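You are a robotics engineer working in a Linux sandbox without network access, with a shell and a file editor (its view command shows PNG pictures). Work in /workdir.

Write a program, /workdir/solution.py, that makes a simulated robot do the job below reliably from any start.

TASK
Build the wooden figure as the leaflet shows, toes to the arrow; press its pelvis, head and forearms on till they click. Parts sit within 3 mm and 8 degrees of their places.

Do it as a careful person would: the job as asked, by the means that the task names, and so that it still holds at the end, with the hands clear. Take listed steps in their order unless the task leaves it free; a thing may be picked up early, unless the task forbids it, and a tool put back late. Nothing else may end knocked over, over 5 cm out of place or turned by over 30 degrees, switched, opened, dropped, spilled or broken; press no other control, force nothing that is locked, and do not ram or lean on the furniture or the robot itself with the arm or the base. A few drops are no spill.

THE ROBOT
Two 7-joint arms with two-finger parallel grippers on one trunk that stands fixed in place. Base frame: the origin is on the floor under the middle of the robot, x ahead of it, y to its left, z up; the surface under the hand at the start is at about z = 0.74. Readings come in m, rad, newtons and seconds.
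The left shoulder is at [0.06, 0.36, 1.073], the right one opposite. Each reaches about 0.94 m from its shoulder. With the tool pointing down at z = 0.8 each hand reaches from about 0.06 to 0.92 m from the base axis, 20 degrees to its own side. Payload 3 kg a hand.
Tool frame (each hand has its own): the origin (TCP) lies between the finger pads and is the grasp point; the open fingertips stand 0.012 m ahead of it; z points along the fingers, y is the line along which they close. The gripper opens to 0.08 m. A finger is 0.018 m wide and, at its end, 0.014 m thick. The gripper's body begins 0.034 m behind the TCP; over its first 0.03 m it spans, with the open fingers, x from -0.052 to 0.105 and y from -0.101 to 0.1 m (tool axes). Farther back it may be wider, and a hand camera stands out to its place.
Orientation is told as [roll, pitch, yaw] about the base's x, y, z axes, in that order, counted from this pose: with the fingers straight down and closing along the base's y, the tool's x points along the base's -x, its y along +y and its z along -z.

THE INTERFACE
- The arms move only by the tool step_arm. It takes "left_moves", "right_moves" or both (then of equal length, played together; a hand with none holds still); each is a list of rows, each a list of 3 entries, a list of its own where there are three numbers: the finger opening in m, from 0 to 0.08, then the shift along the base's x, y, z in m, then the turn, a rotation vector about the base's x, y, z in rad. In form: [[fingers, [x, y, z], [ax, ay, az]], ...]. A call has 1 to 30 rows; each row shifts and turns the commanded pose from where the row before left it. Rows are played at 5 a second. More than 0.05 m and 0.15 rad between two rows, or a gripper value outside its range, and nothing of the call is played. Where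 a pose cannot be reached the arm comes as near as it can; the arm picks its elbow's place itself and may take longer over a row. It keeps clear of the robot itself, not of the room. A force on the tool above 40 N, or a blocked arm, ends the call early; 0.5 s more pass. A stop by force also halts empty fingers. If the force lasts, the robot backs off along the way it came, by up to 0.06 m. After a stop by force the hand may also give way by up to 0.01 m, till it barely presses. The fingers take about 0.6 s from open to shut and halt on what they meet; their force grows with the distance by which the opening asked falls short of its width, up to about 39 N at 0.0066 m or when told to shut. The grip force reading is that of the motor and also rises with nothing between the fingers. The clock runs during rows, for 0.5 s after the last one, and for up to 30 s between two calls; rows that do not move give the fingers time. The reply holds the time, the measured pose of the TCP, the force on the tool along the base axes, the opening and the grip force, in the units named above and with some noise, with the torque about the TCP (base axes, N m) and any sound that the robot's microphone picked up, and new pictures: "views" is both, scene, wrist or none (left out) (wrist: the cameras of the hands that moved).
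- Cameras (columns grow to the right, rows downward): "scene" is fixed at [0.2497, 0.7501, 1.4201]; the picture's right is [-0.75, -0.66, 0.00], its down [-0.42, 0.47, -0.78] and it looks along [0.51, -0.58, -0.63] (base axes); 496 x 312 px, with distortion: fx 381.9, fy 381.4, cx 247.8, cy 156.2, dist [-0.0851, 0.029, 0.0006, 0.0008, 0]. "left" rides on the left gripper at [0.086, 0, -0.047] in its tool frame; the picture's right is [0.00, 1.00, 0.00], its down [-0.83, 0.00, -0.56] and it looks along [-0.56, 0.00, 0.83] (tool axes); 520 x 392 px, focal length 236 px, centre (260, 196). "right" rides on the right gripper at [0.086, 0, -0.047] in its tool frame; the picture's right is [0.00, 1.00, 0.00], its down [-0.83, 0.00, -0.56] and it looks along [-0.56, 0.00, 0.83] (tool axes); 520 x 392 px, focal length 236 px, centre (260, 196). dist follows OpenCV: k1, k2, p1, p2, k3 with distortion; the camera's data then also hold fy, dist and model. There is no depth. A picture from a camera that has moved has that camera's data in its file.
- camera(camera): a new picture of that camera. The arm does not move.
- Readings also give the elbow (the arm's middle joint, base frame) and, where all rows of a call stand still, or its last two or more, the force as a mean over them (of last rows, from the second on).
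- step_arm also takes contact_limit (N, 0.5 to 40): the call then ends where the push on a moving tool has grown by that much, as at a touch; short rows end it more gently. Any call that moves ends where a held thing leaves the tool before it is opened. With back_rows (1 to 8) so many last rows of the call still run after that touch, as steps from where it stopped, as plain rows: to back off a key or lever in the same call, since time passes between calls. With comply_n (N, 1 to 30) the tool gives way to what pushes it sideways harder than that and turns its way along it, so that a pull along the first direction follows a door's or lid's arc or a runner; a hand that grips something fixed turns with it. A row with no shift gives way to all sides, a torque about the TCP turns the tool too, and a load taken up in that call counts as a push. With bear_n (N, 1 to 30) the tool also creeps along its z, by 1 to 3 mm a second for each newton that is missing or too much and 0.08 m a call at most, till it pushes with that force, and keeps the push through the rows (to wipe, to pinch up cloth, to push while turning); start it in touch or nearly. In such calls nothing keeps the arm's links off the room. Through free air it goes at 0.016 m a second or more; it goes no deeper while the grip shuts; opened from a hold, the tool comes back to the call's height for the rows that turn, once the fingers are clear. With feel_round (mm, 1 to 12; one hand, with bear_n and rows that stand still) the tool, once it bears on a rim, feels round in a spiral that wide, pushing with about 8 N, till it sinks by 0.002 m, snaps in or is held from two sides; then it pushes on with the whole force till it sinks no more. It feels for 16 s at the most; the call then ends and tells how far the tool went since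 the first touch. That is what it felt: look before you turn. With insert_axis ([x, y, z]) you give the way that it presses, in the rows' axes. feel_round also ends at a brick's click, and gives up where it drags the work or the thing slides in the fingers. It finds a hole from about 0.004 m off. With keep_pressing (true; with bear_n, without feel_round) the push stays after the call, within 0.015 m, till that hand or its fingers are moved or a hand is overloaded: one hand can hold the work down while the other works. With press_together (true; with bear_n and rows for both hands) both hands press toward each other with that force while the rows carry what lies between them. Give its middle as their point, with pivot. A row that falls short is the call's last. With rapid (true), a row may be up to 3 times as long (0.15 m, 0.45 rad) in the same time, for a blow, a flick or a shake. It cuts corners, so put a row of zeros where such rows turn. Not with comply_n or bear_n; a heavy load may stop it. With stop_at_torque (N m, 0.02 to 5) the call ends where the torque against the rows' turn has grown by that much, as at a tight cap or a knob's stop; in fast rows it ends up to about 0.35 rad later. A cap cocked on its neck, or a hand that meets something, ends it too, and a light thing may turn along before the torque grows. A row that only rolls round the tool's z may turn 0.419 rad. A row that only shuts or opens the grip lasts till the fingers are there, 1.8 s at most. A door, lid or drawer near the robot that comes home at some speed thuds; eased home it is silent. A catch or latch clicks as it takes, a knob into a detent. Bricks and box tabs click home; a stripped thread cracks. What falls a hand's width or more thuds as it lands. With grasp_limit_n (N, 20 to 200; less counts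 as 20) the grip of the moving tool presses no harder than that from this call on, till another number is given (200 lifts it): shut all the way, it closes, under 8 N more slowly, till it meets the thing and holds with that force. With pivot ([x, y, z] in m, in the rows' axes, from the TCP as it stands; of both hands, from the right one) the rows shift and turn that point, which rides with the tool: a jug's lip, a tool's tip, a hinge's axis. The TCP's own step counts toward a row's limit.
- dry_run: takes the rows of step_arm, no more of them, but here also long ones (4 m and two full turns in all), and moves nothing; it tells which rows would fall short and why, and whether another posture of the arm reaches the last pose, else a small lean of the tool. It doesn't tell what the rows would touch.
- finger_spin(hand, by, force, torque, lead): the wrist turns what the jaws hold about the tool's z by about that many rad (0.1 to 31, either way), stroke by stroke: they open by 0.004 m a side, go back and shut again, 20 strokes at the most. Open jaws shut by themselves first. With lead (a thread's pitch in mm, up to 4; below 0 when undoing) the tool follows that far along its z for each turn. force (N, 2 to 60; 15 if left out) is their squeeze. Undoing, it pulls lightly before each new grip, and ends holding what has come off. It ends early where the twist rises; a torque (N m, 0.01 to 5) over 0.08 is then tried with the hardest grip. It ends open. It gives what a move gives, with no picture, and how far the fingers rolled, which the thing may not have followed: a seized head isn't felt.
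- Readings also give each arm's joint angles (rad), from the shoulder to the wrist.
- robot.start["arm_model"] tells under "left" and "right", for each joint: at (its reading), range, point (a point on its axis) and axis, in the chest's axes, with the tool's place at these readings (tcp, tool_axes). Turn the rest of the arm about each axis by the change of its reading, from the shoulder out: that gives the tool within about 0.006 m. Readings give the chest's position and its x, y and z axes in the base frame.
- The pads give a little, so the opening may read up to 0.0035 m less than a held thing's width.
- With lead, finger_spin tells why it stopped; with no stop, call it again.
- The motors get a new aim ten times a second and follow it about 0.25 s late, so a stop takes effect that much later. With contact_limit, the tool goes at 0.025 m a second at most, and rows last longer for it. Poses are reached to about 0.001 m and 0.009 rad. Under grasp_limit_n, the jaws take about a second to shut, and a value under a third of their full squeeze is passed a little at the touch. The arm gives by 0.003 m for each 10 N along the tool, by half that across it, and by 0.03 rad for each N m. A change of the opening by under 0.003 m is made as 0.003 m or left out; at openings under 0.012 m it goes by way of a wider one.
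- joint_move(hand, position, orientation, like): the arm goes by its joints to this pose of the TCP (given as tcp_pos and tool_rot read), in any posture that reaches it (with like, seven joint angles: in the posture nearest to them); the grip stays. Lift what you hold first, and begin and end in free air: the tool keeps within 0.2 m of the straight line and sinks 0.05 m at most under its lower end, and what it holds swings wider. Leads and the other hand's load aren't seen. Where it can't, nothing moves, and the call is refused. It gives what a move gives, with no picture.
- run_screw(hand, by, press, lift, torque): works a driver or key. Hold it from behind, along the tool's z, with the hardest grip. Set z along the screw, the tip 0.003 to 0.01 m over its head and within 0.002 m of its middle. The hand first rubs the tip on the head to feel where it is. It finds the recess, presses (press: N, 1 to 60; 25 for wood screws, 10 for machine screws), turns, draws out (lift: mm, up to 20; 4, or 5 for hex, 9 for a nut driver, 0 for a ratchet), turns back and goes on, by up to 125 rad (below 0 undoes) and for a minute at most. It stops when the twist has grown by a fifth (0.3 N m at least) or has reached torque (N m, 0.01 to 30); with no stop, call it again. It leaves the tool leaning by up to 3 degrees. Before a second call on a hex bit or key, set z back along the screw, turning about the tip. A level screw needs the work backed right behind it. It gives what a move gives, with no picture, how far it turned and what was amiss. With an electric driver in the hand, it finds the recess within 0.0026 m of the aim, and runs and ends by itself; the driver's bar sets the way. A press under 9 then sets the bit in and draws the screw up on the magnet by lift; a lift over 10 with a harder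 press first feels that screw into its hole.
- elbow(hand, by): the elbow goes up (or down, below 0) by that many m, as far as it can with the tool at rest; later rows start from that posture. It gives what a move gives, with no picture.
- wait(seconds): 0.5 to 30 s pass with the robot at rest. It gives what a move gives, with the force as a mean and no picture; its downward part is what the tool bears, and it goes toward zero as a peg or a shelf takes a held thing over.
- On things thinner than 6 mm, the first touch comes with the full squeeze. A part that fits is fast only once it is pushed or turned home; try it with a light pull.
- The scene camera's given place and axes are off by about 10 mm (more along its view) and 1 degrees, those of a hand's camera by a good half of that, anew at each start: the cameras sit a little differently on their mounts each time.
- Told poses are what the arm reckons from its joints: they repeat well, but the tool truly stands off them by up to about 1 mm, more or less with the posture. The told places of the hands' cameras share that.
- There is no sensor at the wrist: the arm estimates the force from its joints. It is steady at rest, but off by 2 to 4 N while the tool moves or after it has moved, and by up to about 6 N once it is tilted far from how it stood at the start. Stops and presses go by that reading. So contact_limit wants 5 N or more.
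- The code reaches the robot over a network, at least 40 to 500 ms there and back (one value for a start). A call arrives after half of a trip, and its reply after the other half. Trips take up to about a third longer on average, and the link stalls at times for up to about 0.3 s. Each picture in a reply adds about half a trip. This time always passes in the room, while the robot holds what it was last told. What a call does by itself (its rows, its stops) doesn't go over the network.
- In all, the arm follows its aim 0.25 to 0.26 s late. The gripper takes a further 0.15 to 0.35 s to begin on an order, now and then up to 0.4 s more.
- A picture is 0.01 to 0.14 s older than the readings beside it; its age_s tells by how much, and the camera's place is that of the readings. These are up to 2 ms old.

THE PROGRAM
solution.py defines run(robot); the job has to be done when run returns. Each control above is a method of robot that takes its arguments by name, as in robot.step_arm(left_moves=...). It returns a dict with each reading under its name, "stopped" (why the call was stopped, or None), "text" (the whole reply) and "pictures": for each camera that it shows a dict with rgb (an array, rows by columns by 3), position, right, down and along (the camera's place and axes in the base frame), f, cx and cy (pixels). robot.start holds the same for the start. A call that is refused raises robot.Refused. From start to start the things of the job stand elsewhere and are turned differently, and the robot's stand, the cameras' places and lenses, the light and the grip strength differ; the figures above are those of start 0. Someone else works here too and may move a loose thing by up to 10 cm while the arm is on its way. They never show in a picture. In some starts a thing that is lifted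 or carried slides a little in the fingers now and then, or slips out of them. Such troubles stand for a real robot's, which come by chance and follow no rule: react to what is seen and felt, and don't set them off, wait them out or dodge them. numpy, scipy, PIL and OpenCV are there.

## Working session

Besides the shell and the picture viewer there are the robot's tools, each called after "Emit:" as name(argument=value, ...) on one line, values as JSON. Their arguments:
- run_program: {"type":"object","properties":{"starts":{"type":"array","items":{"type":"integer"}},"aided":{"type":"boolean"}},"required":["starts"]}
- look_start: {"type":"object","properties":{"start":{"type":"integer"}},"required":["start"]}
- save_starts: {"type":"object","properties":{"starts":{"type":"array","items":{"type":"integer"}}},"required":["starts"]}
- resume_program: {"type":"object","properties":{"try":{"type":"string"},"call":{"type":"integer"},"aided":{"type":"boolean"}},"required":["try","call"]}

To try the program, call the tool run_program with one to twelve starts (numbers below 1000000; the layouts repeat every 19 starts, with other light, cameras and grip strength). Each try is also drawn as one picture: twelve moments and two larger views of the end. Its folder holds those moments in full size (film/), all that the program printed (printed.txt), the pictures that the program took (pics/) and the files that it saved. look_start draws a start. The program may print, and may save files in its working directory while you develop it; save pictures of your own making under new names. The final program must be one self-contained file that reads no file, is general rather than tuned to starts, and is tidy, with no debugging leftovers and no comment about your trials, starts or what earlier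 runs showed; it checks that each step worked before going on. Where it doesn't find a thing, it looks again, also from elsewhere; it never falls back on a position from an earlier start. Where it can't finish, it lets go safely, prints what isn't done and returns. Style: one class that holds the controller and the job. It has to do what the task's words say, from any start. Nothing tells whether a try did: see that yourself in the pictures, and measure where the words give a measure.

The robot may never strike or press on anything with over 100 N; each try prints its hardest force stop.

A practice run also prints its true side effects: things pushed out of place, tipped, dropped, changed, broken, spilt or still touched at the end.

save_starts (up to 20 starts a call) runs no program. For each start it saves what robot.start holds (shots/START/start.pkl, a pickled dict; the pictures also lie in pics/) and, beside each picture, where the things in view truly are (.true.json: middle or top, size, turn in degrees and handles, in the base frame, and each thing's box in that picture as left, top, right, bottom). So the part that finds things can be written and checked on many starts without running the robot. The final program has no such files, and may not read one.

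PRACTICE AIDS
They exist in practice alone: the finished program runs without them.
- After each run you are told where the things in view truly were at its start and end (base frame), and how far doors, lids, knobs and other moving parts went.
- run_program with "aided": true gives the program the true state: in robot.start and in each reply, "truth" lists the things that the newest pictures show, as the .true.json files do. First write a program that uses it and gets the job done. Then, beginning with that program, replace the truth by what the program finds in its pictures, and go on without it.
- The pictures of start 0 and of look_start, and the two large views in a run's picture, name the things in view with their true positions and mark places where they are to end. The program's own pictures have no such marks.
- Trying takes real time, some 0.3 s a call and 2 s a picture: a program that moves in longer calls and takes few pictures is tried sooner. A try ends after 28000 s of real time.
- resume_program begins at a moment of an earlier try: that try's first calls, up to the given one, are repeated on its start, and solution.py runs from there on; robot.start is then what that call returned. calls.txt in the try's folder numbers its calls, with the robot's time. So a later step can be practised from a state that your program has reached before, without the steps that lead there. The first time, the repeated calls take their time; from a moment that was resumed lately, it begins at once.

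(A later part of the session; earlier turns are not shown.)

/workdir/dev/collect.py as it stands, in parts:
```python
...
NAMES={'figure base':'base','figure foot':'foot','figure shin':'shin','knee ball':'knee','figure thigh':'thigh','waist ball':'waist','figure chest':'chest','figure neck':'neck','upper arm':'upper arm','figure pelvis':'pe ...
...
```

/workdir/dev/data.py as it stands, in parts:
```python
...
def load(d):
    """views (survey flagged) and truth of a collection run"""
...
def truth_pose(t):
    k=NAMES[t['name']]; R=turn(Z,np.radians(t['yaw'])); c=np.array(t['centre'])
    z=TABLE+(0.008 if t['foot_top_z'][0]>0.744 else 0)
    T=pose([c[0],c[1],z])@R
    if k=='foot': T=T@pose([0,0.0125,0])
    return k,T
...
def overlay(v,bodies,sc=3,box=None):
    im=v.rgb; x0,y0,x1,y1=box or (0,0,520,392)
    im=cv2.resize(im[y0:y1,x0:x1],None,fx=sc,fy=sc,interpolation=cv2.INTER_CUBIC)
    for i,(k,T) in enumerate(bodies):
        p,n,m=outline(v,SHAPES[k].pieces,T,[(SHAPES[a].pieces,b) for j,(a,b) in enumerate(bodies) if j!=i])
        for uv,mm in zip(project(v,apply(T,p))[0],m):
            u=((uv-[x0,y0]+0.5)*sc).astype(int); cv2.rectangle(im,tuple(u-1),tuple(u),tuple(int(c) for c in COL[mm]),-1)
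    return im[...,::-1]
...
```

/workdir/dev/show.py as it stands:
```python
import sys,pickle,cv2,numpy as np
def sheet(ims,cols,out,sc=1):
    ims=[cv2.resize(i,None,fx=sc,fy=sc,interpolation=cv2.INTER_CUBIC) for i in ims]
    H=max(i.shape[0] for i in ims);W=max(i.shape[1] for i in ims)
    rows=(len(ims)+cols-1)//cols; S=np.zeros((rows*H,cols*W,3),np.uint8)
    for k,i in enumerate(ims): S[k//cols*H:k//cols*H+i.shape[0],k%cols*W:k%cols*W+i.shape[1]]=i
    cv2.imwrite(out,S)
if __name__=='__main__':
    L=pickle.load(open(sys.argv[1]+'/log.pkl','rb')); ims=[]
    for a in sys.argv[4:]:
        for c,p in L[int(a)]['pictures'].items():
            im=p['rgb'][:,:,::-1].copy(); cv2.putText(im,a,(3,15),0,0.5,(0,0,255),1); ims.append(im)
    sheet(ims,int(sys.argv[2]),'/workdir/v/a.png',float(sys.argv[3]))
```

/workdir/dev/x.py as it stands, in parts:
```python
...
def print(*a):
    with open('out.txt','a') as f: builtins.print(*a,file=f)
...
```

```bash
cd /workdir; cat dev/kin.py dev/shapes.py
```

```text
import numpy as np
from scipy.spatial.transform import Rotation

X, Y, Z = np.eye(3)
TOOL_DOWN = np.diag([-1.0, 1.0, -1.0])
REST = np.array([0.0, 0.0, 0.0, 2.1, 0.0, 1.2, -0.8])


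def unit(v):
    return np.asarray(v, float) / (np.linalg.norm(v, axis=-1, keepdims=True) + 1e-12)


def pose(position=(0, 0, 0), rotation=np.eye(3)):
    T = np.eye(4)
    T[:3, :3], T[:3, 3] = rotation, position
    return T


def turn(axis, angle):
    return pose(rotation=Rotation.from_rotvec(np.multiply(axis, angle)).as_matrix())


def frame(position, z, x):
    """The pose at position with the given z axis and its x axis as near to x as it can be."""
    z = unit(z)
    y = unit(np.cross(z, x))
    return pose(position, np.column_stack([np.cross(y, z), y, z]))


def inv(T):
    return np.linalg.inv(T)


def apply(T, points):
    return np.asarray(points, float) @ T[:3, :3].T + T[:3, 3]


def arm_from(start, hand):
    model = start["arm_model"][hand]
    chest = pose(start["chest position"], Rotation.from_matrix(np.transpose(start["chest axes"])).as_matrix())
    axes = unit(np.array(model["axis"]) @ chest[:3, :3].T)
    cross = np.array([np.cross(np.eye(3), a) for a in axes])
    tool = chest @ pose(model["tcp"], Rotation.from_matrix(np.transpose(model["tool_axes"])).as_matrix())
    return dict(at=np.array(model["at"]), range=np.array(model["range"]), axes=axes, cross=cross,
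                points=apply(chest, model["point"]), tool=tool)


def forward(arm, q):
    """Joint places, joint axes and tool poses for rows of joint angles."""
    angle = (q - arm["at"])[..., None, None]
    step = np.zeros(q.shape + (4, 4))
    step[..., :3, :3] = np.eye(3) + np.sin(angle) * arm["cross"] + (1 - np.cos(angle)) * (arm["cross"] @ arm["cross"])
    step[..., :3, 3] = arm["points"] - (step[..., :3, :3] @ arm["points"][..., None])[..., 0]
    step[..., 3, 3] = 1
    for j in range(1, 7):
        step[:, j] = step[:, j - 1] @ step[:, j]
    points = (step[..., :3, :3] @ arm["points"][..., None])[..., 0] + step[..., :3, 3]
    return points, (step[..., :3, :3] @ arm["axes"][..., None])[..., 0], step[:, 6] @ arm["tool"]


def settle(arm, goals, q, steps, margin=0.15, pull=0.15):
    """Damped least squares from q to the goal poses; gives the joint angles and which goals were met."""
    low, high = arm["range"][:, 0] + margin, arm["range"][:, 1] - margin
    low[3] = 0.75
    stiffness = np.array([0.3, 0.3, 1.0, 0.0, 0.3, 0.1, 0.1])
    for k in range(steps + 1):
        points, axes, tool = forward(arm, q)
        twist = Rotation.from_matrix(goals[:, :3, :3] @ tool[:, :3, :3].transpose(0, 2, 1)).as_rotvec()
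        error = np.concatenate([goals[:, :3, 3] - tool[:, :3, 3], 0.25 * twist], 1)
        if k == steps:
            return q, np.linalg.norm(error, axis=1) < 0.0015
        J = np.concatenate([np.cross(axes, tool[:, None, :3, 3] - points), 0.25 * axes], 2).transpose(0, 2, 1)
        J = J * np.where((q <= low) | (q >= high), 0.2, 1.0)[:, None]
        wish = (stiffness * (REST - q) + 3 * (np.maximum(low + 0.3 - q, 0) - np.maximum(q - high + 0.3, 0)))
        wish = wish * (pull if k < steps - 4 else 0.0)
        need = error - (J @ wish[..., None])[..., 0]
        dq = wish + (J.transpose(0, 2, 1) @ np.linalg.solve(J @ J.transpose(0, 2, 1) + 1e-4 * np.eye(6), need[..., None]))[..., 0]
        q = np.clip(q + dq / np.maximum(1, abs(dq).max(1, keepdims=True) / 0.5), low, high)


def postures(arm, goals):
    """For each goal, several joint solutions (rows) and their costs, infinite where there is none."""
    seeds = [(q5, q6, q7) for q5, q6 in ((0, 0.9), (1.9, 1.0), (-1.9, 1.0), (0, 2.5)) for q7 in (-2.3, 0.7)]
    q = np.tile(REST, (len(goals), len(seeds), 1))
    q[..., 4:] = seeds
    out = goals[:, :3, 3] - 0.2 * goals[:, :3, 2] - arm["points"][0]
    q[..., 0] = arm["axes"][0, 2] * np.arctan2(out[:, 1], out[:, 0])[:, None]
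    q, met = settle(arm, np.repeat(goals, len(seeds), 0), q.reshape(-1, 7), 26)
    slack = np.minimum(q - arm["range"][:, 0], arm["range"][:, 1] - q).min(1)
    cost = 0.6 * q[:, 2] ** 2 + 0.1 * q[:, 4] ** 2 + 4 * np.maximum(0.45 - slack, 0) + np.maximum(1.2 - q[:, 3], 0)
    return q.reshape(len(goals), -1, 7), np.where(met, cost, np.inf).reshape(len(goals), -1)
from kin import *
from scipy.spatial import ConvexHull
from types import SimpleNamespace

TABLE = 0.74
NOTHING, WOOD, HOLE, STEEL, DISC, PRINT = range(6)
ARM_SLOPE = np.radians(40)


def lathe(profile, depth=1.0, power=2.0, corners=20):
    """Corners of a body along z from (height, half width) pairs; depth and power make it oval or boxy."""
    a = np.arange(corners) * 2 * np.pi / corners
    ring = np.column_stack([np.cos(a), np.sin(a)])
    ring = np.sign(ring) * abs(ring) ** (2 / power) * [1, depth]
    return np.vstack([np.column_stack([ring * r, np.full(corners, z)]) for z, r in profile])


def ball(centre, radius, low=-1.0, high=1.0):
    a = np.linspace(np.arcsin(low), np.arcsin(high), 8)
    return lathe(zip(radius * np.sin(a), radius * np.cos(a) + 0.01)) * 1.01 + centre


def block(xs, ys, zs):
    return np.array([(x, y, z) for x in xs for y in ys for z in zs], float)


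def mouth(z, radius, x=0.0):
    return HOLE, lathe([(z - 0.1, radius), (z + 0.1, radius)], corners=16) + [x, 0, 0]


def pin(low, high, radius):
    return lathe([(low, radius), (high - radius, radius), (high - 0.3 * radius, 0.75 * radius), (high, 0.3 * radius)], corners=10)


def shoulder(side):
    """The frame of a shoulder pin on the chest, in mm."""
    return frame([29.7 * side, 0, 42], [np.cos(ARM_SLOPE) * side, 0, np.sin(ARM_SLOPE)], [side, 0, -1])


def convex(material, corners):
    """A convex piece from points in mm."""
    hull = ConvexHull(corners / 1000)
    corners = hull.points[hull.vertices]
    centre = (corners.min(0) + corners.max(0)) / 2
    return SimpleNamespace(material=material, corners=corners, faces=np.unique(hull.equations.round(6), axis=0),
                           centre=centre, radius=np.linalg.norm(corners - centre, axis=1).max())


def skin_of(piece, step):
    """Points spread over a piece's surface."""
    grid = block(*[np.linspace(a, b, int((b - a) / step) + 2) for a, b in zip(piece.corners.min(0), piece.corners.max(0))])
    depth = grid @ piece.faces[:, :3].T + piece.faces[:, 3]
    return (grid - depth.max(1, keepdims=True) * piece.faces[depth.argmax(1), :3])[abs(depth.max(1)) < step / 2]


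def shape(*pieces):
    pieces = [convex(*piece) for piece in pieces]
    skin = [skin_of(piece, 0.008 if piece.material == DISC else 0.004) for piece in pieces if piece.material not in (HOLE, PRINT)]
    return SimpleNamespace(pieces=pieces, skin=np.vstack(skin))


def tube(profile, hole):
    return shape((WOOD, lathe(profile)), mouth(0, hole), mouth(profile[-1][0], hole))


FOOTPRINT = np.vstack([lathe([(22, 7), (22.3, 7)]) + [x, y, 0] for x in (-5, 5) for y in (7, -32)])
SHAPES = {
    "base": shape((DISC, lathe([(0, 68), (20, 68), (22, 66)], corners=40)),
                  (PRINT, FOOTPRINT + [14, 0, 0]), (PRINT, FOOTPRINT - [14, 0, 0]),
                  (PRINT, np.vstack([block([-7.5, 7.5], [-43], [22, 22.3]), block([0], [-56], [22, 22.3])])),
                  (STEEL, pin(22, 184, 2) + [14, 0, 0]), (STEEL, pin(22, 184, 2) - [14, 0, 0])),
    "foot": shape((WOOD, block([-9, 9], [-7, 10], [0, 15])),
                  (WOOD, np.vstack([block([-9, 9], [-7], [0, 12]), block([-10, 10], [-27], [0, 7]),
                                    block([-6, 6], [-35], [0, 6])])), mouth(0, 3.3), mouth(15, 3.3)),
    "shin": tube([(0, 6.4), (3, 7.2), (27, 9.1), (40, 10), (50, 9.5), (55, 8.4), (58, 6)], 3.3),
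    "knee": shape((WOOD, ball([0, 0, 7], 9, -7 / 9, 7 / 9)), mouth(0, 3.3), mouth(14, 3.3)),
    "thigh": tube([(0, 7.3), (3, 8.5), (15, 10), (27, 11.3), (40, 12), (48, 11.8), (53, 10.3), (58, 6.5)], 3.3),
    "pelvis": shape((WOOD, lathe([(0, 23.5), (4, 25.3), (10, 26), (20, 25), (30, 22.5), (36, 19.5)], 0.558, 2.6, 28)),
                    (STEEL, block([-3, 3], [-3, 3], [36, 127])), mouth(0, 3.6, 14), mouth(0, 3.6, -14)),
    "waist": shape((WOOD, ball([0, 0, 8.5], 13, -8.5 / 13, 8.5 / 13)), mouth(0, 5), mouth(17, 5)),
    "chest": shape((WOOD, lathe([(0, 20.5), (10, 22.5), (20, 25), (32, 26.5), (42, 26), (49.5, 24)], 0.604, 2.6, 28)),
                   *[(WOOD, ball(shoulder(side)[:3, 3], 9.5)) for side in (1, -1)],
                   *[(STEEL, apply(shoulder(side), pin(9, 27, 2.5))) for side in (1, -1)],
                   *[(HOLE, block([-4, 4], [-4, 4], [z - 0.1, z + 0.1])) for z in (0, 49.5)]),
    "neck": tube([(0, 7), (2, 8.5), (10, 8.5), (12, 7)], 5),
    "head": shape((WOOD, lathe([(0, 8), (5, 10.6), (12, 13), (19, 14.3), (25, 14.5), (31, 13.2), (36, 10.3), (39.5, 6),
                                (41, 1.5)])), mouth(0, 4.8)),
    "upper arm": shape((WOOD, lathe([(0, 7), (3, 8.3), (10, 9), (25, 8.3), (42, 6.5)])), (WOOD, ball([0, 0, 46.5], 7, -0.8, 0.65)),
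                       (STEEL, pin(51, 61, 2)), mouth(0, 3.3)),
    "forearm": shape((WOOD, lathe([(0, 6), (3, 7), (10, 7.6), (38, 5.3)])), (WOOD, ball([0, 0, 42], 5)),
                     (WOOD, ball([0, 0, 0], 1) * [8.3, 4, 14] + [0, 0, 57]), mouth(0, 2.8)),
}


def pierce(piece, T, origin, rays):
    """How far along each ray the piece at pose T is met; infinite where it is missed."""
    origin, rays = apply(inv(T), origin), rays @ T[:3, :3]
    depth = np.full(len(rays), np.inf)
    near = np.linalg.norm(np.cross(piece.centre - origin, unit(rays)), axis=1) < piece.radius
    if near.any():
        slope = rays[near] @ piece.faces[:, :3].T + 1e-12
        reach = -(piece.faces[:, :3] @ origin + piece.faces[:, 3]) / slope
        enter, leave = np.where(slope < 0, reach, 0).max(1), np.where(slope > 0, reach, np.inf).min(1)
        depth[near] = np.where(enter < leave, enter, np.inf)
    return depth


def gripper_boxes(opening):
    """Boxes (low and high corner, tool frame) around the gripper; the first four are the fingers."""
    w = opening * 500
    fingers = [[(-9, w, -10), (9, w + 15, 12)], [(-11, w + 2, -34), (11, w + 27, -10)]]
    fingers += [[(a[0], -b[1], a[2]), (b[0], -a[1], b[2])] for a, b in fingers]
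    body = [[(-21, -102, -100), (21, 102, -34)], [(-53, -17, -100), (0, 17, -44)], [(0, -9, -105), (90, 9, -55)],
            [(64, -16, -70), (107, 16, -33)], [(-48, -48, -200), (48, 48, -95)], [(-25, -102, -145), (25, 102, -95)]]
    return np.array(fingers + body) / 1000


def box_distance(boxes, points):
    """Distance of each point from the nearest of the boxes."""
    points = points.astype(np.float32)[..., None, :]
    gap = np.maximum(np.maximum(boxes[:, 0].astype(np.float32) - points, points - boxes[:, 1].astype(np.float32)), 0)
    return np.sqrt(np.einsum("...i,...i", gap, gap).min(-1))
```

```bash
cd /workdir; cat dev/vision.py dev/data.py dev/t3.py
```

```text
from motion import *
import cv2
from scipy.optimize import least_squares

FINGER = 6


def told_camera(picture):
    axes = np.column_stack([picture["right"], picture["down"], picture["along"]])
    return pose(picture["position"], Rotation.from_matrix(axes).as_matrix())


def nudged(T, change):
    """A pose shifted and turned in its own axes."""
    return T @ pose(change[:3], Rotation.from_rotvec(change[3:6]).as_matrix())


def project(view, points):
    """Pixel places and depths of points."""
    local = (points - view.T[:3, 3]) @ view.T[:3, :3]
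    return local[..., :2] / np.maximum(local[..., 2:], 0.005) * view.f + view.centre, local[..., 2]


def rays_of(view, pixels):
    return np.column_stack([(pixels - view.centre) / view.f, np.ones(len(pixels))]) @ view.T[:3, :3].T


def on_level(view, pixels, z):
    rays = rays_of(view, pixels)
    return view.T[:3, 3] + rays * ((z - view.T[2, 3]) / rays[:, 2:])


def sample(image, pixels):
    pixels = pixels.astype(np.float32)
    return cv2.remap(image, pixels[..., 0], pixels[..., 1], cv2.INTER_LINEAR)


def in_picture(view, pixels, border=2):
    return ((pixels > border) & (pixels < 2 * view.centre - border)).all(-1)


def colours(rgb):
    """Masks of the table's wood, the boards' blue and pale paper or wall."""
    red, green, blue = np.moveaxis(cv2.GaussianBlur(rgb.astype(np.float32), (0, 0), 1.2) + 1, 2, 0)
    table = (blue < 0.55 * red) & (green > 0.5 * red) & (green < 0.95 * red) & (red > 25)
    board = (red < 0.75 * blue) & (blue > 25)
    return table, board, ~table & ~board & (green > 55) & (blue > 0.7 * red)


def table_matches(views, search):
    """Pixel pairs of the same spots of table grain in pairs of views."""
    cell, half = 0.001, 18
    middle = np.median([on_level(view, view.centre[None], TABLE)[0] for view in views], 0)
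    steps = np.arange(-300, 300) * cell
    grid = block(middle[0] + steps, middle[1] + steps, [TABLE]).reshape(600, 600, 3)
    grains, masks, matches = [], [], []
    for view in views:
        pixels, depth = project(view, grid)
        grain = sample(np.log(view.rgb[..., :2].mean(2, dtype=np.float32) + 10), pixels)
        mask = sample(colours(view.rgb)[0].astype(np.uint8), pixels)
        mask *= (depth > 0) & (np.linalg.norm(grid - view.T[:3, 3], axis=2) < 0.52)
        grains.append((cv2.GaussianBlur(grain, (0, 0), 0.8) - cv2.GaussianBlur(grain, (0, 0), 4)) * cv2.erode(mask, np.ones((5, 5))))
        masks.append(mask.astype(np.float32))
    reach = half + search
    for i, j in itertools.combinations(range(len(views)), 2):
        shared, found = cv2.blur(masks[i] * masks[j], (2 * half + 1,) * 2) > 0.93, []
        for r, c in itertools.product(range(reach, 600 - reach, 30), repeat=2):
            if not shared[r, c]:
                continue
            score = cv2.matchTemplate(grains[j][r - reach:r + reach + 1, c - reach:c + reach + 1],
                                      grains[i][r - half:r + half + 1, c - half:c + half + 1], cv2.TM_CCOEFF_NORMED)
            _, best, _, (b, a) = cv2.minMaxLoc(score)
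            if best < 0.5 or min(a, b) < 1 or max(a, b) >= 2 * search:
                continue
            s = score[a - 1:a + 2, b - 1:b + 2]
            mixed = (s[2, 2] + s[0, 0] - s[0, 2] - s[2, 0]) / 4
            curve = [[s[0, 1] + s[2, 1] - 2 * best, mixed], [mixed, s[1, 0] + s[1, 2] - 2 * best]]
            if np.linalg.det(curve) > 1e-5:
                fine = np.linalg.solve(curve, [(s[0, 1] - s[2, 1]) / 2, (s[1, 0] - s[1, 2]) / 2])
                if abs(fine).max() <= 1:
                    found.append((grid[r, c], grid[r, c] + cell * np.append(fine + [a - search, b - search], 0)))
        if found:
            here, there = np.swapaxes(found, 0, 1)
            matches.append((views[i], project(views[i], here)[0], views[j], project(views[j], there)[0]))
    return matches


def calibrate(views):
    """The error of a hand camera's mount, from the table's grain in several views; and the misfit that is left."""
    error = np.zeros(7)

    def misfit(error):
        for view in views:
            view.T = nudged(view.told, error)
        level = TABLE + error[6]
        apart = [(on_level(a, here, level) - on_level(b, there, level))[:, :2].ravel() for a, here, b, there in matches]
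        return 1000 * np.concatenate(apart + [np.full(30, 0.3 * error[6])])

    for search, scales in ((24, (5, 1.5, 0.5)), (6, (0.4,)), (3, (0.3,))):
        matches = table_matches(views, search)
        for scale in scales:
            error = least_squares(misfit, error, loss="cauchy", f_scale=scale, x_scale=0.001).x
        left = misfit(error)[:-30]
    return error[:6], np.median(abs(left)) / 1000 if len(left) > 200 else np.inf


def finger_pieces(opening):
    """The fingers as they hide things from their own camera, a little enlarged."""
    pieces = []
    for side, w in itertools.product((1, -1), [opening * 500]):
        pad = block([-10.5, 10.5], [side * (w - 1), side * (w + 15)], [-10, 13])
        stem = np.vstack([block([-10.5, 10.5], [side * (w + 4), side * (w + 16)], [-8]),
                          block([-13, 13], [side * (w + 10), side * (w + 30)], [-36])])
        pieces += [convex(FINGER, pad), convex(FINGER, stem)]
    return pieces


def cast(view, pixels, bodies):
    """The material met first at each pixel and the number of its body; bodies are (pieces, pose)."""
    rays, eye = rays_of(view, pixels), view.T[:3, 3]
    nearest, material, owner = np.full(len(rays), np.inf), np.zeros(len(rays), int), np.full(len(rays), -1)
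    axis = unit(rays.mean(0))
    spread = np.arccos((unit(rays) @ axis).min().clip(-1, 1))
    for number, (pieces, T) in enumerate(bodies):
        for piece in pieces:
            to_centre = apply(T, piece.centre) - eye
            distance = np.linalg.norm(to_centre)
            if np.arccos(np.clip(to_centre @ axis / distance, -1, 1)) < spread + np.arcsin(min(piece.radius / distance, 1)):
                depth = pierce(piece, T, eye, rays)
                first = depth < nearest
                nearest[first], material[first], owner[first] = depth[first], piece.material, number
    return material, owner


def outline(view, pieces, T, others):
    """Points (in the body's frame) on the visible outlines of a body, with their normals in the picture and materials."""
    points, normals, materials = [], [], []
    for piece in pieces:
        pixels, depth = project(view, apply(T, piece.corners))
        if depth.min() < 0.012:
            continue
        order = cv2.convexHull(pixels.astype(np.float32), returnPoints=False)[:, 0]
        order = np.append(order, order[0])
        edges = np.diff(pixels[order], axis=0)
        run = np.append(0, np.cumsum(np.linalg.norm(edges, axis=1)))
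        count = int(np.clip(run[-1] / (1.5 if piece.material == HOLE else 3), 8, 120))
        places = (np.arange(count) + 0.5) * run[-1] / count
        which = np.searchsorted(run, places) - 1
        share = ((places - run[which]) / (run[which + 1] - run[which]))[:, None]
        points.append(piece.corners[order[which]] * (1 - share) + piece.corners[order[which + 1]] * share)
        normals.append(unit(edges[which, ::-1] * [1, -1]))
        materials.append(np.full(count, piece.material))
    if not points:
        return np.zeros((0, 3)), np.zeros((0, 2)), np.zeros(0, int)
    points, normals, materials = np.vstack(points), np.vstack(normals), np.concatenate(materials)
    pixels = project(view, apply(T, points))[0]
    met, owner = cast(view, np.vstack([pixels - 0.4 * normals, pixels + 1.5 * normals]),
                      [(pieces, T), (view.fingers, view.tool)] + others)
    inside, outside = met.reshape(2, -1)
    keep = (inside == materials) & (owner[:len(points)] == 0) & (outside != materials) & (outside != FINGER)
    keep &= in_picture(view, pixels) & ~((materials == WOOD) & (outside == HOLE))
    return points[keep], normals[keep], materials[keep]


def find_edges(view, pixels, normals, materials, reach):
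    """How far along each normal its material ends in the picture, and how clearly."""
    offsets = np.arange(-np.ceil(reach) - 2, np.ceil(reach) + 2.1, 0.5)
    lines = pixels[:, None] + offsets[:, None] * normals[:, None]
    profile = np.zeros(lines.shape[:2], np.float32)
    for material in np.unique(materials):
        chosen = materials == material
        profile[chosen] = sample(view.maps[material], lines[chosen]) / 255
    fall, places = np.maximum(-np.diff(profile), 0), offsets[1:] - 0.25
    smooth = cv2.blur(fall, (5, 1))
    peak = places[(smooth * np.exp(-(places / reach) ** 2)).argmax(1)]
    fall = fall * (abs(places - peak[:, None]) < 2.1)
    clarity = fall.sum(1)
    return (fall * places).sum(1) / (clarity + 1e-6), clarity * (clarity > 0.2)


def fit(kind, T, views, others, slack, turn_slack, axes=np.eye(3), search=0.005, riding=False):
    """Move a body from pose T till its outlines lie on those in the views.

    slack and turn_slack tell how far it may be off along and about the given axes. A riding body's pose is told
    in the tool's frame. Gives the pose, the share of the outline that was found, and the outline's length.
    """
    pieces, start = SHAPES[kind].pieces, T
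    middle = pieces[0].centre
    spread = np.concatenate([np.broadcast_to(slack, 3), np.broadcast_to(turn_slack, 3)])
    both = np.kron(np.eye(2), axes)
    prior = both @ np.diag(spread ** -2.0) @ both.T
    share = count = 0
    for width in (search, search, max(0.5 * search, 0.0015), 0.0015, 0.001):
        seen = []
        for view in views:
            carrier = view.tool if riding else np.eye(4)
            points, normals, materials = outline(view, pieces, carrier @ T, others)
            if len(points):
                pixels, depth = project(view, apply(carrier @ T, points))
                reach = np.clip(width * view.f / depth.mean(), 2.0, 25.0)
                offset, clarity = find_edges(view, pixels, normals, materials, reach)
                seen.append((view, carrier, points, normals, (pixels * normals).sum(1) + offset, clarity, reach))
        if not seen:
            return T, 0.0, 0
        for _ in range(3):
            centre = apply(T, middle)
            moved = np.concatenate([centre - apply(start, middle), gap(start, T)[1]])
            H, g, found = prior.copy(), -prior @ moved, []
            for view, carrier, points, normals, edge, clarity, reach in seen:
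                placed = apply(T, points)
                pixels, depth = project(view, apply(carrier, placed))
                slope = np.column_stack([normals * view.f, -((pixels - view.centre) * normals).sum(1)]) / depth[:, None]
                slope = slope @ view.T[:3, :3].T @ carrier[:3, :3]
                J = np.hstack([slope, np.cross(placed - centre, slope)])
                error = edge - (pixels * normals).sum(1)
                weight = clarity ** 2 / (1 + (error / (0.45 * reach)) ** 2) / 1.2 ** 2
                H, g = H + J.T @ (J * weight[:, None]), g + J.T @ (weight * error)
                found.append((clarity > 0) & (abs(error) < 1.0 + 0.0005 * view.f / depth))
            change = np.linalg.solve(H, g)
            T = pose(centre + change[:3]) @ turn(change[3:], 1) @ pose(-centre) @ T
        found = np.concatenate(found)
        share, count = found.mean(), len(found)
    return T, share, count
from vision import *
from collect import unpack,NAMES
import pickle,glob,os,sys,time
np.set_printoptions(precision=2,suppress=True,linewidth=200)
def mkview(r,hand,err=np.zeros(6)):
    p=r['pictures'][hand]; told=told_camera(p)
    return SimpleNamespace(hand=hand,rgb=p['rgb'],told=told,T=nudged(told,err),f=p['f'],centre=np.array([p['cx'],p['cy']])-0.5,
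        tool=pose(r[hand+'_tcp_pos'],Rotation.from_euler('xyz',r[hand+'_tool_rot']).as_matrix()@TOOL_DOWN),fingers=finger_pieces(r[hand+'_grip_width']))
def load(d):
    """views (survey flagged) and truth of a collection run"""
    old=not os.path.exists(d+'/data.pkl')
    L=pickle.load(open(d+('/log.pkl' if old else '/data.pkl'),'rb'))
    if not old: L=[unpack(r) for r in L]
    V=[mkview(r,h) for r in L[1:] for h in r['pictures']]
    ns=16 if old else 12 if '009_' in d else 14 if '010_' in d else 16
    for i,v in enumerate(V): v.survey=i<ns
    cf=d+'/cal.pkl'
    if not os.path.exists(cf):
        t=time.time(); c={h:calibrate([v for v in V if v.survey and v.hand==h]) for h in HANDS}; pickle.dump(c,open(cf,'wb'))
        print(d,round(time.time()-t,1),*[f'{c[h][0]*1000} {c[h][1]*1000:.2f}' for h in HANDS])
    c=pickle.load(open(cf,'rb'))
    for v in V: v.T=nudged(v.told,c[v.hand][0])
    truth={}
    for r in L:
        for t in r.get('truth',[]):
            k=next((k for k in truth if k[0]==t['name'] and np.linalg.norm(np.subtract(k[1],t['centre']))<0.004),(t['name'],tuple(t['centre']))); truth[k]=t
    return V,list(truth.values())
NAMES['figure forearm']='forearm'
def truth_pose(t):
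    k=NAMES[t['name']]; R=turn(Z,np.radians(t['yaw'])); c=np.array(t['centre'])
    z=TABLE+(0.008 if t['foot_top_z'][0]>0.744 else 0)
    T=pose([c[0],c[1],z])@R
    if k=='foot': T=T@pose([0,0.0125,0])
    return k,T
RUNS=sorted(glob.glob('/workdir/runs/006_*')+glob.glob('/workdir/runs/009_*')+glob.glob('/workdir/runs/010_*'))
COL=np.array([[0,0,0],[0,255,0],[255,0,0],[0,255,255],[255,0,255],[0,0,255],[255,255,0]])
def overlay(v,bodies,sc=3,box=None):
    im=v.rgb; x0,y0,x1,y1=box or (0,0,520,392)
    im=cv2.resize(im[y0:y1,x0:x1],None,fx=sc,fy=sc,interpolation=cv2.INTER_CUBIC)
    for i,(k,T) in enumerate(bodies):
        p,n,m=outline(v,SHAPES[k].pieces,T,[(SHAPES[a].pieces,b) for j,(a,b) in enumerate(bodies) if j!=i])
        for uv,mm in zip(project(v,apply(T,p))[0],m):
            u=((uv-[x0,y0]+0.5)*sc).astype(int); cv2.rectangle(im,tuple(u-1),tuple(u),tuple(int(c) for c in COL[mm]),-1)
    return im[...,::-1]
if __name__=='__main__':
    for d in RUNS: load(d)
from data import *
from show import sheet
V,tr=load('/workdir/runs/010_start44')
B=[truth_pose(t) for t in tr if t['tilt']<5]
sheet([overlay(V[i],B,2) for i in (3,20,35,40)],2,'v/a.png')
```

```bash
cd /workdir; cat dev/motion.py dev/collect.py dev/x.py
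```

```text
from shapes import *
from scipy.spatial import cKDTree
import itertools

HANDS = {"left": 1, "right": -1}
OPEN = 0.08
MOUNT = frame([0.086, 0, -0.047], [-0.56, 0, 0.83], Y)


class Stuck(Exception):
    """A step could not be done as planned."""


def euler(R):
    """Roll, pitch and yaw of a tool orientation, as the robot tells them."""
    R = R @ TOOL_DOWN
    roll = np.arctan2(R[2, 1], R[2, 2])
    R = R @ turn(X, -roll)[:3, :3]
    return [roll, np.arctan2(-R[2, 0], R[2, 2]), np.arctan2(-R[0, 1], R[1, 1])]


def shifted(T, by):
    return pose(T[:3, 3] + by, T[:3, :3])


def gap(A, B):
    """The shift and the turn, in base axes, that lead from pose A to pose B."""
    return B[:3, 3] - A[:3, 3], Rotation.from_matrix(B[:3, :3] @ A[:3, :3].T).as_rotvec()


def aimed(eye, at, heading):
    """The tool pose that puts its camera at eye, looking at a point, with the fingers toward heading."""
    along = unit(np.subtract(at, eye))
    return frame(eye, along, np.cross(heading, along)) @ inv(MOUNT)


def arm_balls(arm, q):
    """Centres and radii of balls around the forearm, the wrist and (the last five) the gripper."""
    points, axes, tool = forward(arm, q)
    elbow, wrist = points[:, 3], points[:, 4]
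    balls = [(elbow + share * (wrist - elbow), 0.07) for share in (0.3, 0.55, 0.8)]
    balls += [(elbow + side * 0.06 * axes[:, 3], 0.075) for side in (1, -1)]
    balls += [(wrist + side * 0.055 * axes[:, 5], 0.06) for side in (1, -1)]
    local = [((0, 0, -0.2), 0.055), ((0, 0, -0.25), 0.05), ((0, 0, -0.01), 0.035), ((0, 0, -0.09), 0.06),
             ((0, 0.07, -0.08), 0.055), ((0, -0.07, -0.08), 0.055), ((0.08, 0, -0.055), 0.035)]
    balls += [(tool[:, :3, 3] + tool[:, :3, :3] @ centre, radius) for centre, radius in local]
    return np.stack([centre for centre, _ in balls], 1), np.array([radius for _, radius in balls]), tool


class Motion:
    def __init__(self, robot):
        self.robot = robot
        self.state = dict(robot.start)
        self.arms = {hand: arm_from(robot.start, hand) for hand in HANDS}
        self.opening = {hand: OPEN for hand in HANDS}
        self.held = {hand: None for hand in HANDS}
        self.parts = []
        sheet = block(np.arange(0.3, 1.0, 0.02), np.arange(-0.6, 0.7, 0.02), [0.93])
        sheet[(sheet[:, 0] > 0.75) & (sheet[:, 1] > -0.05), 2] = 0.99
        self.fixtures = sheet
        self.walls = [(-X, -1.03), (Y, -0.54)]

    # ---- moving ----

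    def call(self, control, **arguments):
        reply = getattr(self.robot, control)(**arguments)
        self.state.update(reply)
        return reply

    def tool(self, hand):
        rotation = Rotation.from_euler("xyz", self.state[hand + "_tool_rot"]).as_matrix()
        return pose(self.state[hand + "_tcp_pos"], rotation @ TOOL_DOWN)

    def joints(self, hand):
        return np.array(self.state[hand + "_joint angles"])

    def rows(self, hand, goal, step):
        shift, twist = gap(self.tool(hand), goal)
        count = min(int(max(np.linalg.norm(shift) / step, np.linalg.norm(twist) / 0.08)) + 1, 29)
        return [[self.opening[hand], list(shift / count), list(twist / count)]] * count

    def slide(self, hand, goal, step=0.015, **options):
        """Move the tool along a straight line."""
        rows = self.rows(hand, goal, step) + [[self.opening[hand], [0, 0, 0], [0, 0, 0]]]
        return self.call("step_arm", **{hand + "_moves": rows}, **options)

    def fingers(self, hand, opening, rows=2, **options):
        self.opening[hand] = opening
        return self.call("step_arm", **{hand + "_moves": [[opening, [0, 0, 0], [0, 0, 0]]] * rows}, **options)

    def obstacles(self, *ignored):
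        carried = [part for part in self.held.values() if part]
        return np.vstack([self.fixtures] + [apply(part.T, SHAPES[part.kind].skin) for part in self.parts
                                            if part.T is not None and not any(part is p for p in carried + list(ignored))])

    def wall_distance(self, points):
        return np.min([points @ normal - offset for normal, offset in self.walls], 0)

    def gripper_room(self, tools, opening, points, fingers=True):
        """How far the gripper stays from the points, the table and the walls at each tool pose, up to 3 cm."""
        boxes = gripper_boxes(opening)[0 if fingers else 4:]
        corners = np.vstack([block(*box.T) for box in boxes])
        low, high = corners.min(0) - 0.03, corners.max(0) + 0.03
        middle = tools[:, :3, 3] - 0.08 * tools[:, :3, 2]
        points = points[((points > middle.min(0) - 0.19) & (points < middle.max(0) + 0.19)).all(1)]
        room = []
        for T in tools:
            local, placed = (points - T[:3, 3]) @ T[:3, :3], apply(T, corners)
            local = local[((local > low) & (local < high)).all(1)]
            room.append(min(box_distance(boxes, local).min(initial=0.03), placed[:, 2].min() - TABLE + 0.002,
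                            self.wall_distance(placed).min() - 0.01))
        return np.array(room)

    def arm_room(self, hand, q, tree):
        """How far the arm behind the gripper stays from obstacles, walls and the other arm in each posture."""
        centres, radii, _ = arm_balls(self.arms[hand], q)
        other = next(h for h in HANDS if h != hand)
        other_centres = arm_balls(self.arms[other], self.joints(other)[None])[0]
        apart = np.linalg.norm(centres[:, :, None] - other_centres, axis=-1) - radii[:, None] - radii
        centres, radii = centres[:, :-5], radii[:-5]
        near = np.minimum(tree.query(centres, distance_upper_bound=0.12)[0], self.wall_distance(centres))
        near = np.minimum(near, centres[..., 2] - TABLE)
        return np.minimum((near - radii).min(1), apart.min((1, 2)))

    def room(self, hand, q, points, tree):
        """How far the whole arm, with what it holds, stays from everything in each posture."""
        tools = forward(self.arms[hand], q)[2]
        room = np.minimum(self.arm_room(hand, q, tree), self.gripper_room(tools, self.state[hand + "_grip_width"], points))
        part = self.held[hand]
        if part:
            skin = apply(part.grip, SHAPES[part.kind].skin[::3]) @ tools[:, :3, :3].transpose(0, 2, 1) + tools[:, None, :3, 3]
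            near = np.minimum(tree.query(skin, distance_upper_bound=0.03)[0], skin[..., 2] - TABLE)
            room = np.minimum(room, near.min(1))
        return room

    def reach(self, hand, chains, tree):
        """For each chain of nearby tool poses, the best posture at its first pose and its cost (infinite: none)."""
        arm, chains = self.arms[hand], np.array(chains)
        q, cost = postures(arm, chains[:, 0])
        cost = cost + 0.05 * abs(q - self.joints(hand)).max(2)
        which = np.nonzero(np.isfinite(cost))
        if len(which[0]):
            following = q[which]
            fine = self.arm_room(hand, following, tree) > 0.012
            for k in range(1, chains.shape[1]):
                before = following
                following, met = settle(arm, chains[which[0], k], before, 7, margin=0.08, pull=0.0)
                fine &= met & (abs(following - before).max(1) < 0.6) & (self.arm_room(hand, following, tree) > 0.005)
            cost[which] = np.where(fine, cost[which], np.inf)
        best = cost.argmin(1)
        return q[np.arange(len(q)), best], cost.min(1)

    def waypoints(self, hand, start, goal):
        """The start, the goal, and raised or withdrawn postures to go by."""
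        arm, seeds, vias = self.arms[hand], [], []
        for q, T in zip((start, goal), forward(arm, np.array([start, goal]))[2]):
            inward = unit((arm["points"][0] - T[:3, 3]) * [1, 1, 0])
            for back, rise, draw in ((0.05, 0.02, 0), (0, 0.08, 0), (0.03, 0.16, 0.03), (0.08, 0.05, 0.1), (0, 0.27, 0.12)):
                vias.append(shifted(T, rise * Z + draw * inward - back * T[:3, 2]))
                seeds.append(q)
        q, met = settle(arm, np.array(vias), np.array(seeds), 12, margin=0.1, pull=0.0)
        hubs = [[0.0, bend, 0.0, 2.1, 0.0, 1.3, np.clip(end[6], -3, 1.5)] for end in (start, goal) for bend in (-0.3,)]
        return np.vstack([start, goal, q[met], hubs])

    def travel(self, hand, goal, posture=None):
        """Go to a tool pose in free air by the joints, round whatever is in the way."""
        arm, points = self.arms[hand], self.obstacles()
        tree = cKDTree(points)
        if posture is None:
            (posture,), (cost,) = self.reach(hand, [[goal]], tree)
            if not np.isfinite(cost):
                raise Stuck("a pose is out of reach")
        nodes = self.waypoints(hand, self.joints(hand), posture)
        tools, rooms = forward(arm, nodes)[2], self.room(hand, nodes, points, tree)
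        tools[1] = goal
        verdicts = {}

        def passable(a, b):
            if (a, b) not in verdicts:
                count = int(np.clip(np.linalg.norm((nodes[b] - nodes[a]) * [40, 40, 30, 30, 18, 18, 8]), 4, 60))
                q = np.linspace(nodes[a], nodes[b], count)
                track = forward(arm, q)[2][:, :3, 3]
                swing = np.linalg.norm(track - np.linspace(track[0], track[-1], count), axis=1).max()
                verdicts[a, b] = swing < 0.19 and track[:, 2].min() > track[[0, -1], 2].min() - 0.04
                if verdicts[a, b]:
                    steps = np.arange(count)
                    need = np.minimum(0.8 * rooms[a] + 0.002 * (steps - 1), 0.8 * rooms[b] + 0.002 * (steps[::-1] - 1))
                    need = np.clip(need, min(0.003, rooms[0] - 0.001), 0.02)
                    verdicts[a, b] = all((self.room(hand, q[k::3], points, tree) >= need[k::3]).all() for k in range(3))
            return verdicts[a, b]

        vias = [k for k in range(2, len(nodes)) if rooms[k] > 0.012]
        paths = [path + (1,) for count in range(4) for path in itertools.permutations(vias, count)]
        length = abs(nodes[:, None] - nodes).max(2) + 0.7
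        here = 0
        while here != 1:
            onward = sorted((path for path in paths if here not in path),
                            key=lambda path: sum(length[leg] for leg in zip((here,) + path, path)))
            path = next((path for path in onward if all(passable(*leg) for leg in zip((here,) + path, path))), None)
            if path is None:
                raise Stuck("there is no free way")
            try:
                reply = self.call("joint_move", hand=hand, position=list(tools[path[0], :3, 3]),
                                  orientation=euler(tools[path[0], :3, :3]), like=list(nodes[path[0]]))
            except self.robot.Refused:
                verdicts[here, path[0]] = False
                continue
            if reply["stopped"]:
                raise Stuck("the arm was stopped on its way: " + reply["stopped"])
            here = path[0]

    def park(self, hand):
        goal = frame([0.34, 0.38 * HANDS[hand], 1.14], -Z, -X)
        if np.linalg.norm(gap(self.tool(hand), goal)[0]) > 0.02:
            self.travel(hand, goal)
from motion import *
import pickle, cv2, time
from x import print
SURVEY = [((0.40, 0.38, 1.07), (0.58, 0.38), (1, 0)), ((0.36, 0.12, 1.07), (0.50, 0.12), (1, 0.3)),
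          ((0.58, 0.04, 1.12), (0.60, 0.28), (0.4, 1)), ((0.58, 0.12, 1.13), (0.74, 0.06), (1, -0.4)),
          ((0.70, 0.20, 1.11), (0.84, 0.10), (1, -0.8)), ((0.71, 0.36, 1.11), (0.79, 0.36), (1, 0.1)),
          ((0.56, 0.44, 1.10), (0.62, 0.24), (0.2, -1)), ((0.56, 0.28, 1.12), (0.52, 0.30), (1, 0.2))]
NAMES={'figure base':'base','figure foot':'foot','figure shin':'shin','knee ball':'knee','figure thigh':'thigh','waist ball':'waist','figure chest':'chest','figure neck':'neck','upper arm':'upper arm','figure pelvis':'pelvis','figure head':'head'}
def pack(reply):
    r=dict(reply); r['pictures']={c:{**p,'rgb':cv2.imencode('.png',p['rgb'])[1]} for c,p in reply['pictures'].items()}; return r
def unpack(r):
    r=dict(r); r['pictures']={c:{**p,'rgb':cv2.imdecode(p['rgb'],1)} for c,p in r['pictures'].items()}; return r
def run(robot):
    m=Motion(robot); log=[pack(robot.start)]; truth={}
    rng=np.random.default_rng(int(robot.start['pictures']['left']['rgb'].sum()))
    def shot(hand,w=OPEN):
        r=m.fingers(hand,w,1,views='wrist'); log.append(pack(r))
        for t in r['truth']: truth[t['name'],tuple(t['centre'])]=t
    for hand,side in HANDS.items():
        m.park([h for h in HANDS if h!=hand][0])
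        for eye,at,hd in SURVEY:
            t=time.time()
            try: m.travel(hand,aimed(np.multiply(eye,[1,side,1]),[at[0],at[1]*side,TABLE],[hd[0],hd[1]*side,0]))
            except Stuck as e: print(hand,eye,e); continue
            shot(hand)
    P=[block(np.arange(0.72,1.0,0.02),np.arange(0.02,0.7,0.02),np.arange(0.76,1.0,0.03)),block(np.arange(0.3,1.0,0.015),np.arange(-0.55,-0.1,0.015),[0.822])]
    for t in truth.values():
        c=np.array(t['centre']); r=max(t['size'][:2])/2 if not t['tilt'] else max(t['size'])/2
        P.append(block(np.linspace(c[0]-r,c[0]+r,int(r/0.005)+2),np.linspace(c[1]-r,c[1]+r,int(r/0.005)+2),[t['foot_top_z'][1]] if 'base' not in t['name'] else [0.762]))
        if 'base' in t['name']: P.append(block(c[0]+np.array([-.015,0,.015]),c[1]+np.array([-.015,0,.015]),np.arange(0.76,0.93,0.01)))
    m.fixtures=np.vstack(P); tree=cKDTree(m.fixtures)
    things=list(truth.values())
    for hand,side in (('right',-1),('left',1)):
        m.park([h for h in HANDS if h!=hand][0]); n=0
        cand=[t for t in things if t['centre'][1]*side>-0.12]
        for k in range(600):
            if n>=(18 if side<0 else 13): break
            t=cand[n*7%len(cand) if k%12<11 else rng.integers(len(cand))] if (cand:=[cand[i] for i in (rng.permutation(len(cand)) if k%30==0 else range(len(cand)))]) else 0; c=np.array(t['centre'])
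            if rng.random()<0.12: c=np.array([t['centre'] for t in things if 'base' in t['name']][0])+[0,0,rng.uniform(-0.06,0.09)]
            tilt=rng.uniform(0,1.25); az=rng.uniform(0,2*np.pi); d=np.array([np.sin(tilt)*np.cos(az),np.sin(tilt)*np.sin(az),np.cos(tilt)])
            hd=az+np.pi+rng.normal(0,0.6)
            T=aimed(c+d*rng.uniform(0.095,0.2),c+rng.normal(0,0.012,3),[np.cos(hd),np.sin(hd),0.3])
            if T[2,2]>-0.6 or T[0,3]<0.3 or m.gripper_room(T[None],OPEN,m.fixtures)[0]<0.012: continue
            try: m.travel(hand,T)
            except Stuck as e: print(hand,str(e)[:40],m.tool(hand)[:3,3],m.tool(hand)[:3,2],m.joints(hand)); continue
            shot(hand,OPEN if rng.random()<0.5 else rng.uniform(0.03,0.06)); n+=1
    pickle.dump(log,open('data.pkl','wb'))
import numpy as np, os, sys, time, pickle
from scipy.spatial.transform import Rotation as Rot
T0=np.diag([-1.,1,-1])
def rpy(r,p,y): return Rot.from_euler('xyz',[r,p,y]).as_matrix()@T0
def Rz(a): return Rot.from_rotvec([0,0,a]).as_matrix()
import builtins
def print(*a):
    with open('out.txt','a') as f: builtins.print(*a,file=f)
class C:
    def __init__(s,robot):
        s.r=robot; s.last=robot.start; s.log=[]; s.w={'left':0.08,'right':0.08}
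        s.keep(robot.start)
    def keep(s,r):
        s.last={**s.last,**r} if 'left_tcp_pos' not in r else r
        for t in r.get('truth',[]): pass
        if r.get('truth'): s.truth=r['truth']
        if r.get('pictures'):
            s.log.append(r); pickle.dump(s.log,open('log.pkl','wb'))
    def pose(s,h): return np.array(s.last[h+'_tcp_pos']), rpy(*s.last[h+'_tool_rot'])
    def go(s,h,p,R=None,w=None,views='wrist',v=0.03,still=2,**k):
        p0,R0=s.pose(h)
        if R is None: R=R0
        if w is None: w=s.w[h]
        s.w[h]=w
        d=np.array(p)-p0; rv=Rot.from_matrix(R@R0.T).as_rotvec()
        n=int(max(np.linalg.norm(d)/v,np.linalg.norm(rv)/0.12))+1
        rows=[[w,list(d/n),list(rv/n)]]*n+[[w,[0,0,0],[0,0,0]]]*still
        while len(rows)>30:
            s.keep(s.r.step_arm(**{h+'_moves':rows[:25]},**k)); rows=rows[25:]
        s.keep(s.r.step_arm(**{h+'_moves':rows},views=views,**k))
        p1,R1=s.pose(h); L=s.last
        print(len(s.log)-1,h[0],np.round(p1[2],4),np.round(1000*(p1-p),1),np.round(1000*Rot.from_matrix(R1@R.T).as_rotvec()).astype(int),(L['stopped'] or '')[:70],L['time'],L[h+'_contact_force'],L[h+'_grip_width'],*extra(L))
        return s.last
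    def cam(s,c): s.keep(s.r.camera(camera=c)); print(len(s.log)-1,'cam',c)

    def T(s,name,near=None):
        c=[t for t in s.truth if name in t['name']]
        if near is not None: c.sort(key=lambda t:np.linalg.norm(np.array(t['centre'][:2])-near[:2]))
        return np.array(c[0]['centre']),np.radians(c[0]['yaw']),c[0]
    def fine(s,h,p,R=None,n=2,**k):
        vw=k.pop('views','none')
        for i in range(n): s.go(h,p,R,views='none' if i<n-1 else vw,**k)
    def grip(s,h,w,views='none',**k):
        s.w[h]=w; s.keep(s.r.step_arm(**{h+'_moves':[[w,[0,0,0],[0,0,0]]]*4},views=views,**k)); L=s.last
        print(len(s.log)-1,'grip',L[h+'_grip_width'],L[h+'_grasp_force'],L[h+'_contact_force'],L['stopped'],extra(L))
    def calib(s,h,y):
        for p,R in [([0.62,y,0.95],rpy(0,0,0)),([0.62,y,0.95],rpy(0,0.5,0)),([0.62,y,0.95],rpy(0,0.3,0.9)),([0.62,y,0.95],rpy(0,0.3,-0.9)),([0.62,y,0.95],rpy(0.45,0.3,0)),([0.62,y,0.95],rpy(-0.45,0.3,0)),([0.62,y,1.02],rpy(0,0.3,0)),([0.55,y,0.88],rpy(0,-0.25,0))]:
            s.go(h,p,R)
def extra(L):
    return [l for l in L['text'].split('\n') if not l.startswith(('left_','right_','time','chest','left joints','right joints','stop'))]
```

```bash
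cd /workdir; mkdir -p v; rm -f v/a.png; cat > dev/t3.py <<'E'
from data import *
from show import sheet
V,tr=load('/workdir/runs/010_start44')
for t in tr: print({k:(np.round(v,3).tolist() if not isinstance(v,(str,dict)) else v) for k,v in t.items() if k not in('box','boxes','pixel_box')} if t['tilt']>5 or 'board' in t['name'] else t['name'])
B=[truth_pose(t) for t in tr if t['tilt']<5 and t['name'] in NAMES]
sheet([overlay(V[i],B,2) for i in (3,20,35,40)],2,'v/a.png')
E
cat dev/show.py; python dev/t3.py; ls v/a.png
```

```text
import sys,pickle,cv2,numpy as np
def sheet(ims,cols,out,sc=1):
    ims=[cv2.resize(i,None,fx=sc,fy=sc,interpolation=cv2.INTER_CUBIC) for i in ims]
    H=max(i.shape[0] for i in ims);W=max(i.shape[1] for i in ims)
    rows=(len(ims)+cols-1)//cols; S=np.zeros((rows*H,cols*W,3),np.uint8)
    for k,i in enumerate(ims): S[k//cols*H:k//cols*H+i.shape[0],k%cols*W:k%cols*W+i.shape[1]]=i
    cv2.imwrite(out,S)
if __name__=='__main__':
    L=pickle.load(open(sys.argv[1]+'/log.pkl','rb')); ims=[]
    for a in sys.argv[4:]:
        for c,p in L[int(a)]['pictures'].items():
            im=p['rgb'][:,:,::-1].copy(); cv2.putText(im,a,(3,15),0,0.5,(0,0,255),1); ims.append(im)
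    sheet(ims,int(sys.argv[2]),'/workdir/v/a.png',float(sys.argv[3]))
figure base
figure foot
figure shin
knee ball
figure thigh
figure foot
figure shin
knee ball
figure thigh
waist ball
figure chest
figure neck
upper arm
upper arm
{'name': 'figure pelvis', 'centre': [0.601, -0.437, 0.75], 'size': [0.052, 0.029, 0.127], 'yaw': -42.0, 'tilt': 96, 'foot_top_z': [0.728, 0.771]}
{'name': 'figure head', 'centre': [0.846, -0.032, 0.753], 'size': [0.029, 0.029, 0.041], 'yaw': -148.0, 'tilt': 92, 'foot_top_z': [0.734, 0.773]}
figure forearm
figure forearm
{'name': 'peg board', 'centre': [0.72, -0.21, 0.749], 'size': [0.232, 0.212, 0.018], 'yaw': -90.0, 'tilt': 0, 'foot_top_z': [0.74, 0.757]}
{'name': 'peg board', 'centre': [0.779, 0.303, 0.749], 'size': [0.192, 0.132, 0.018], 'yaw': -92.0, 'tilt': 0, 'foot_top_z': [0.74, 0.757]}
v/a.png
```

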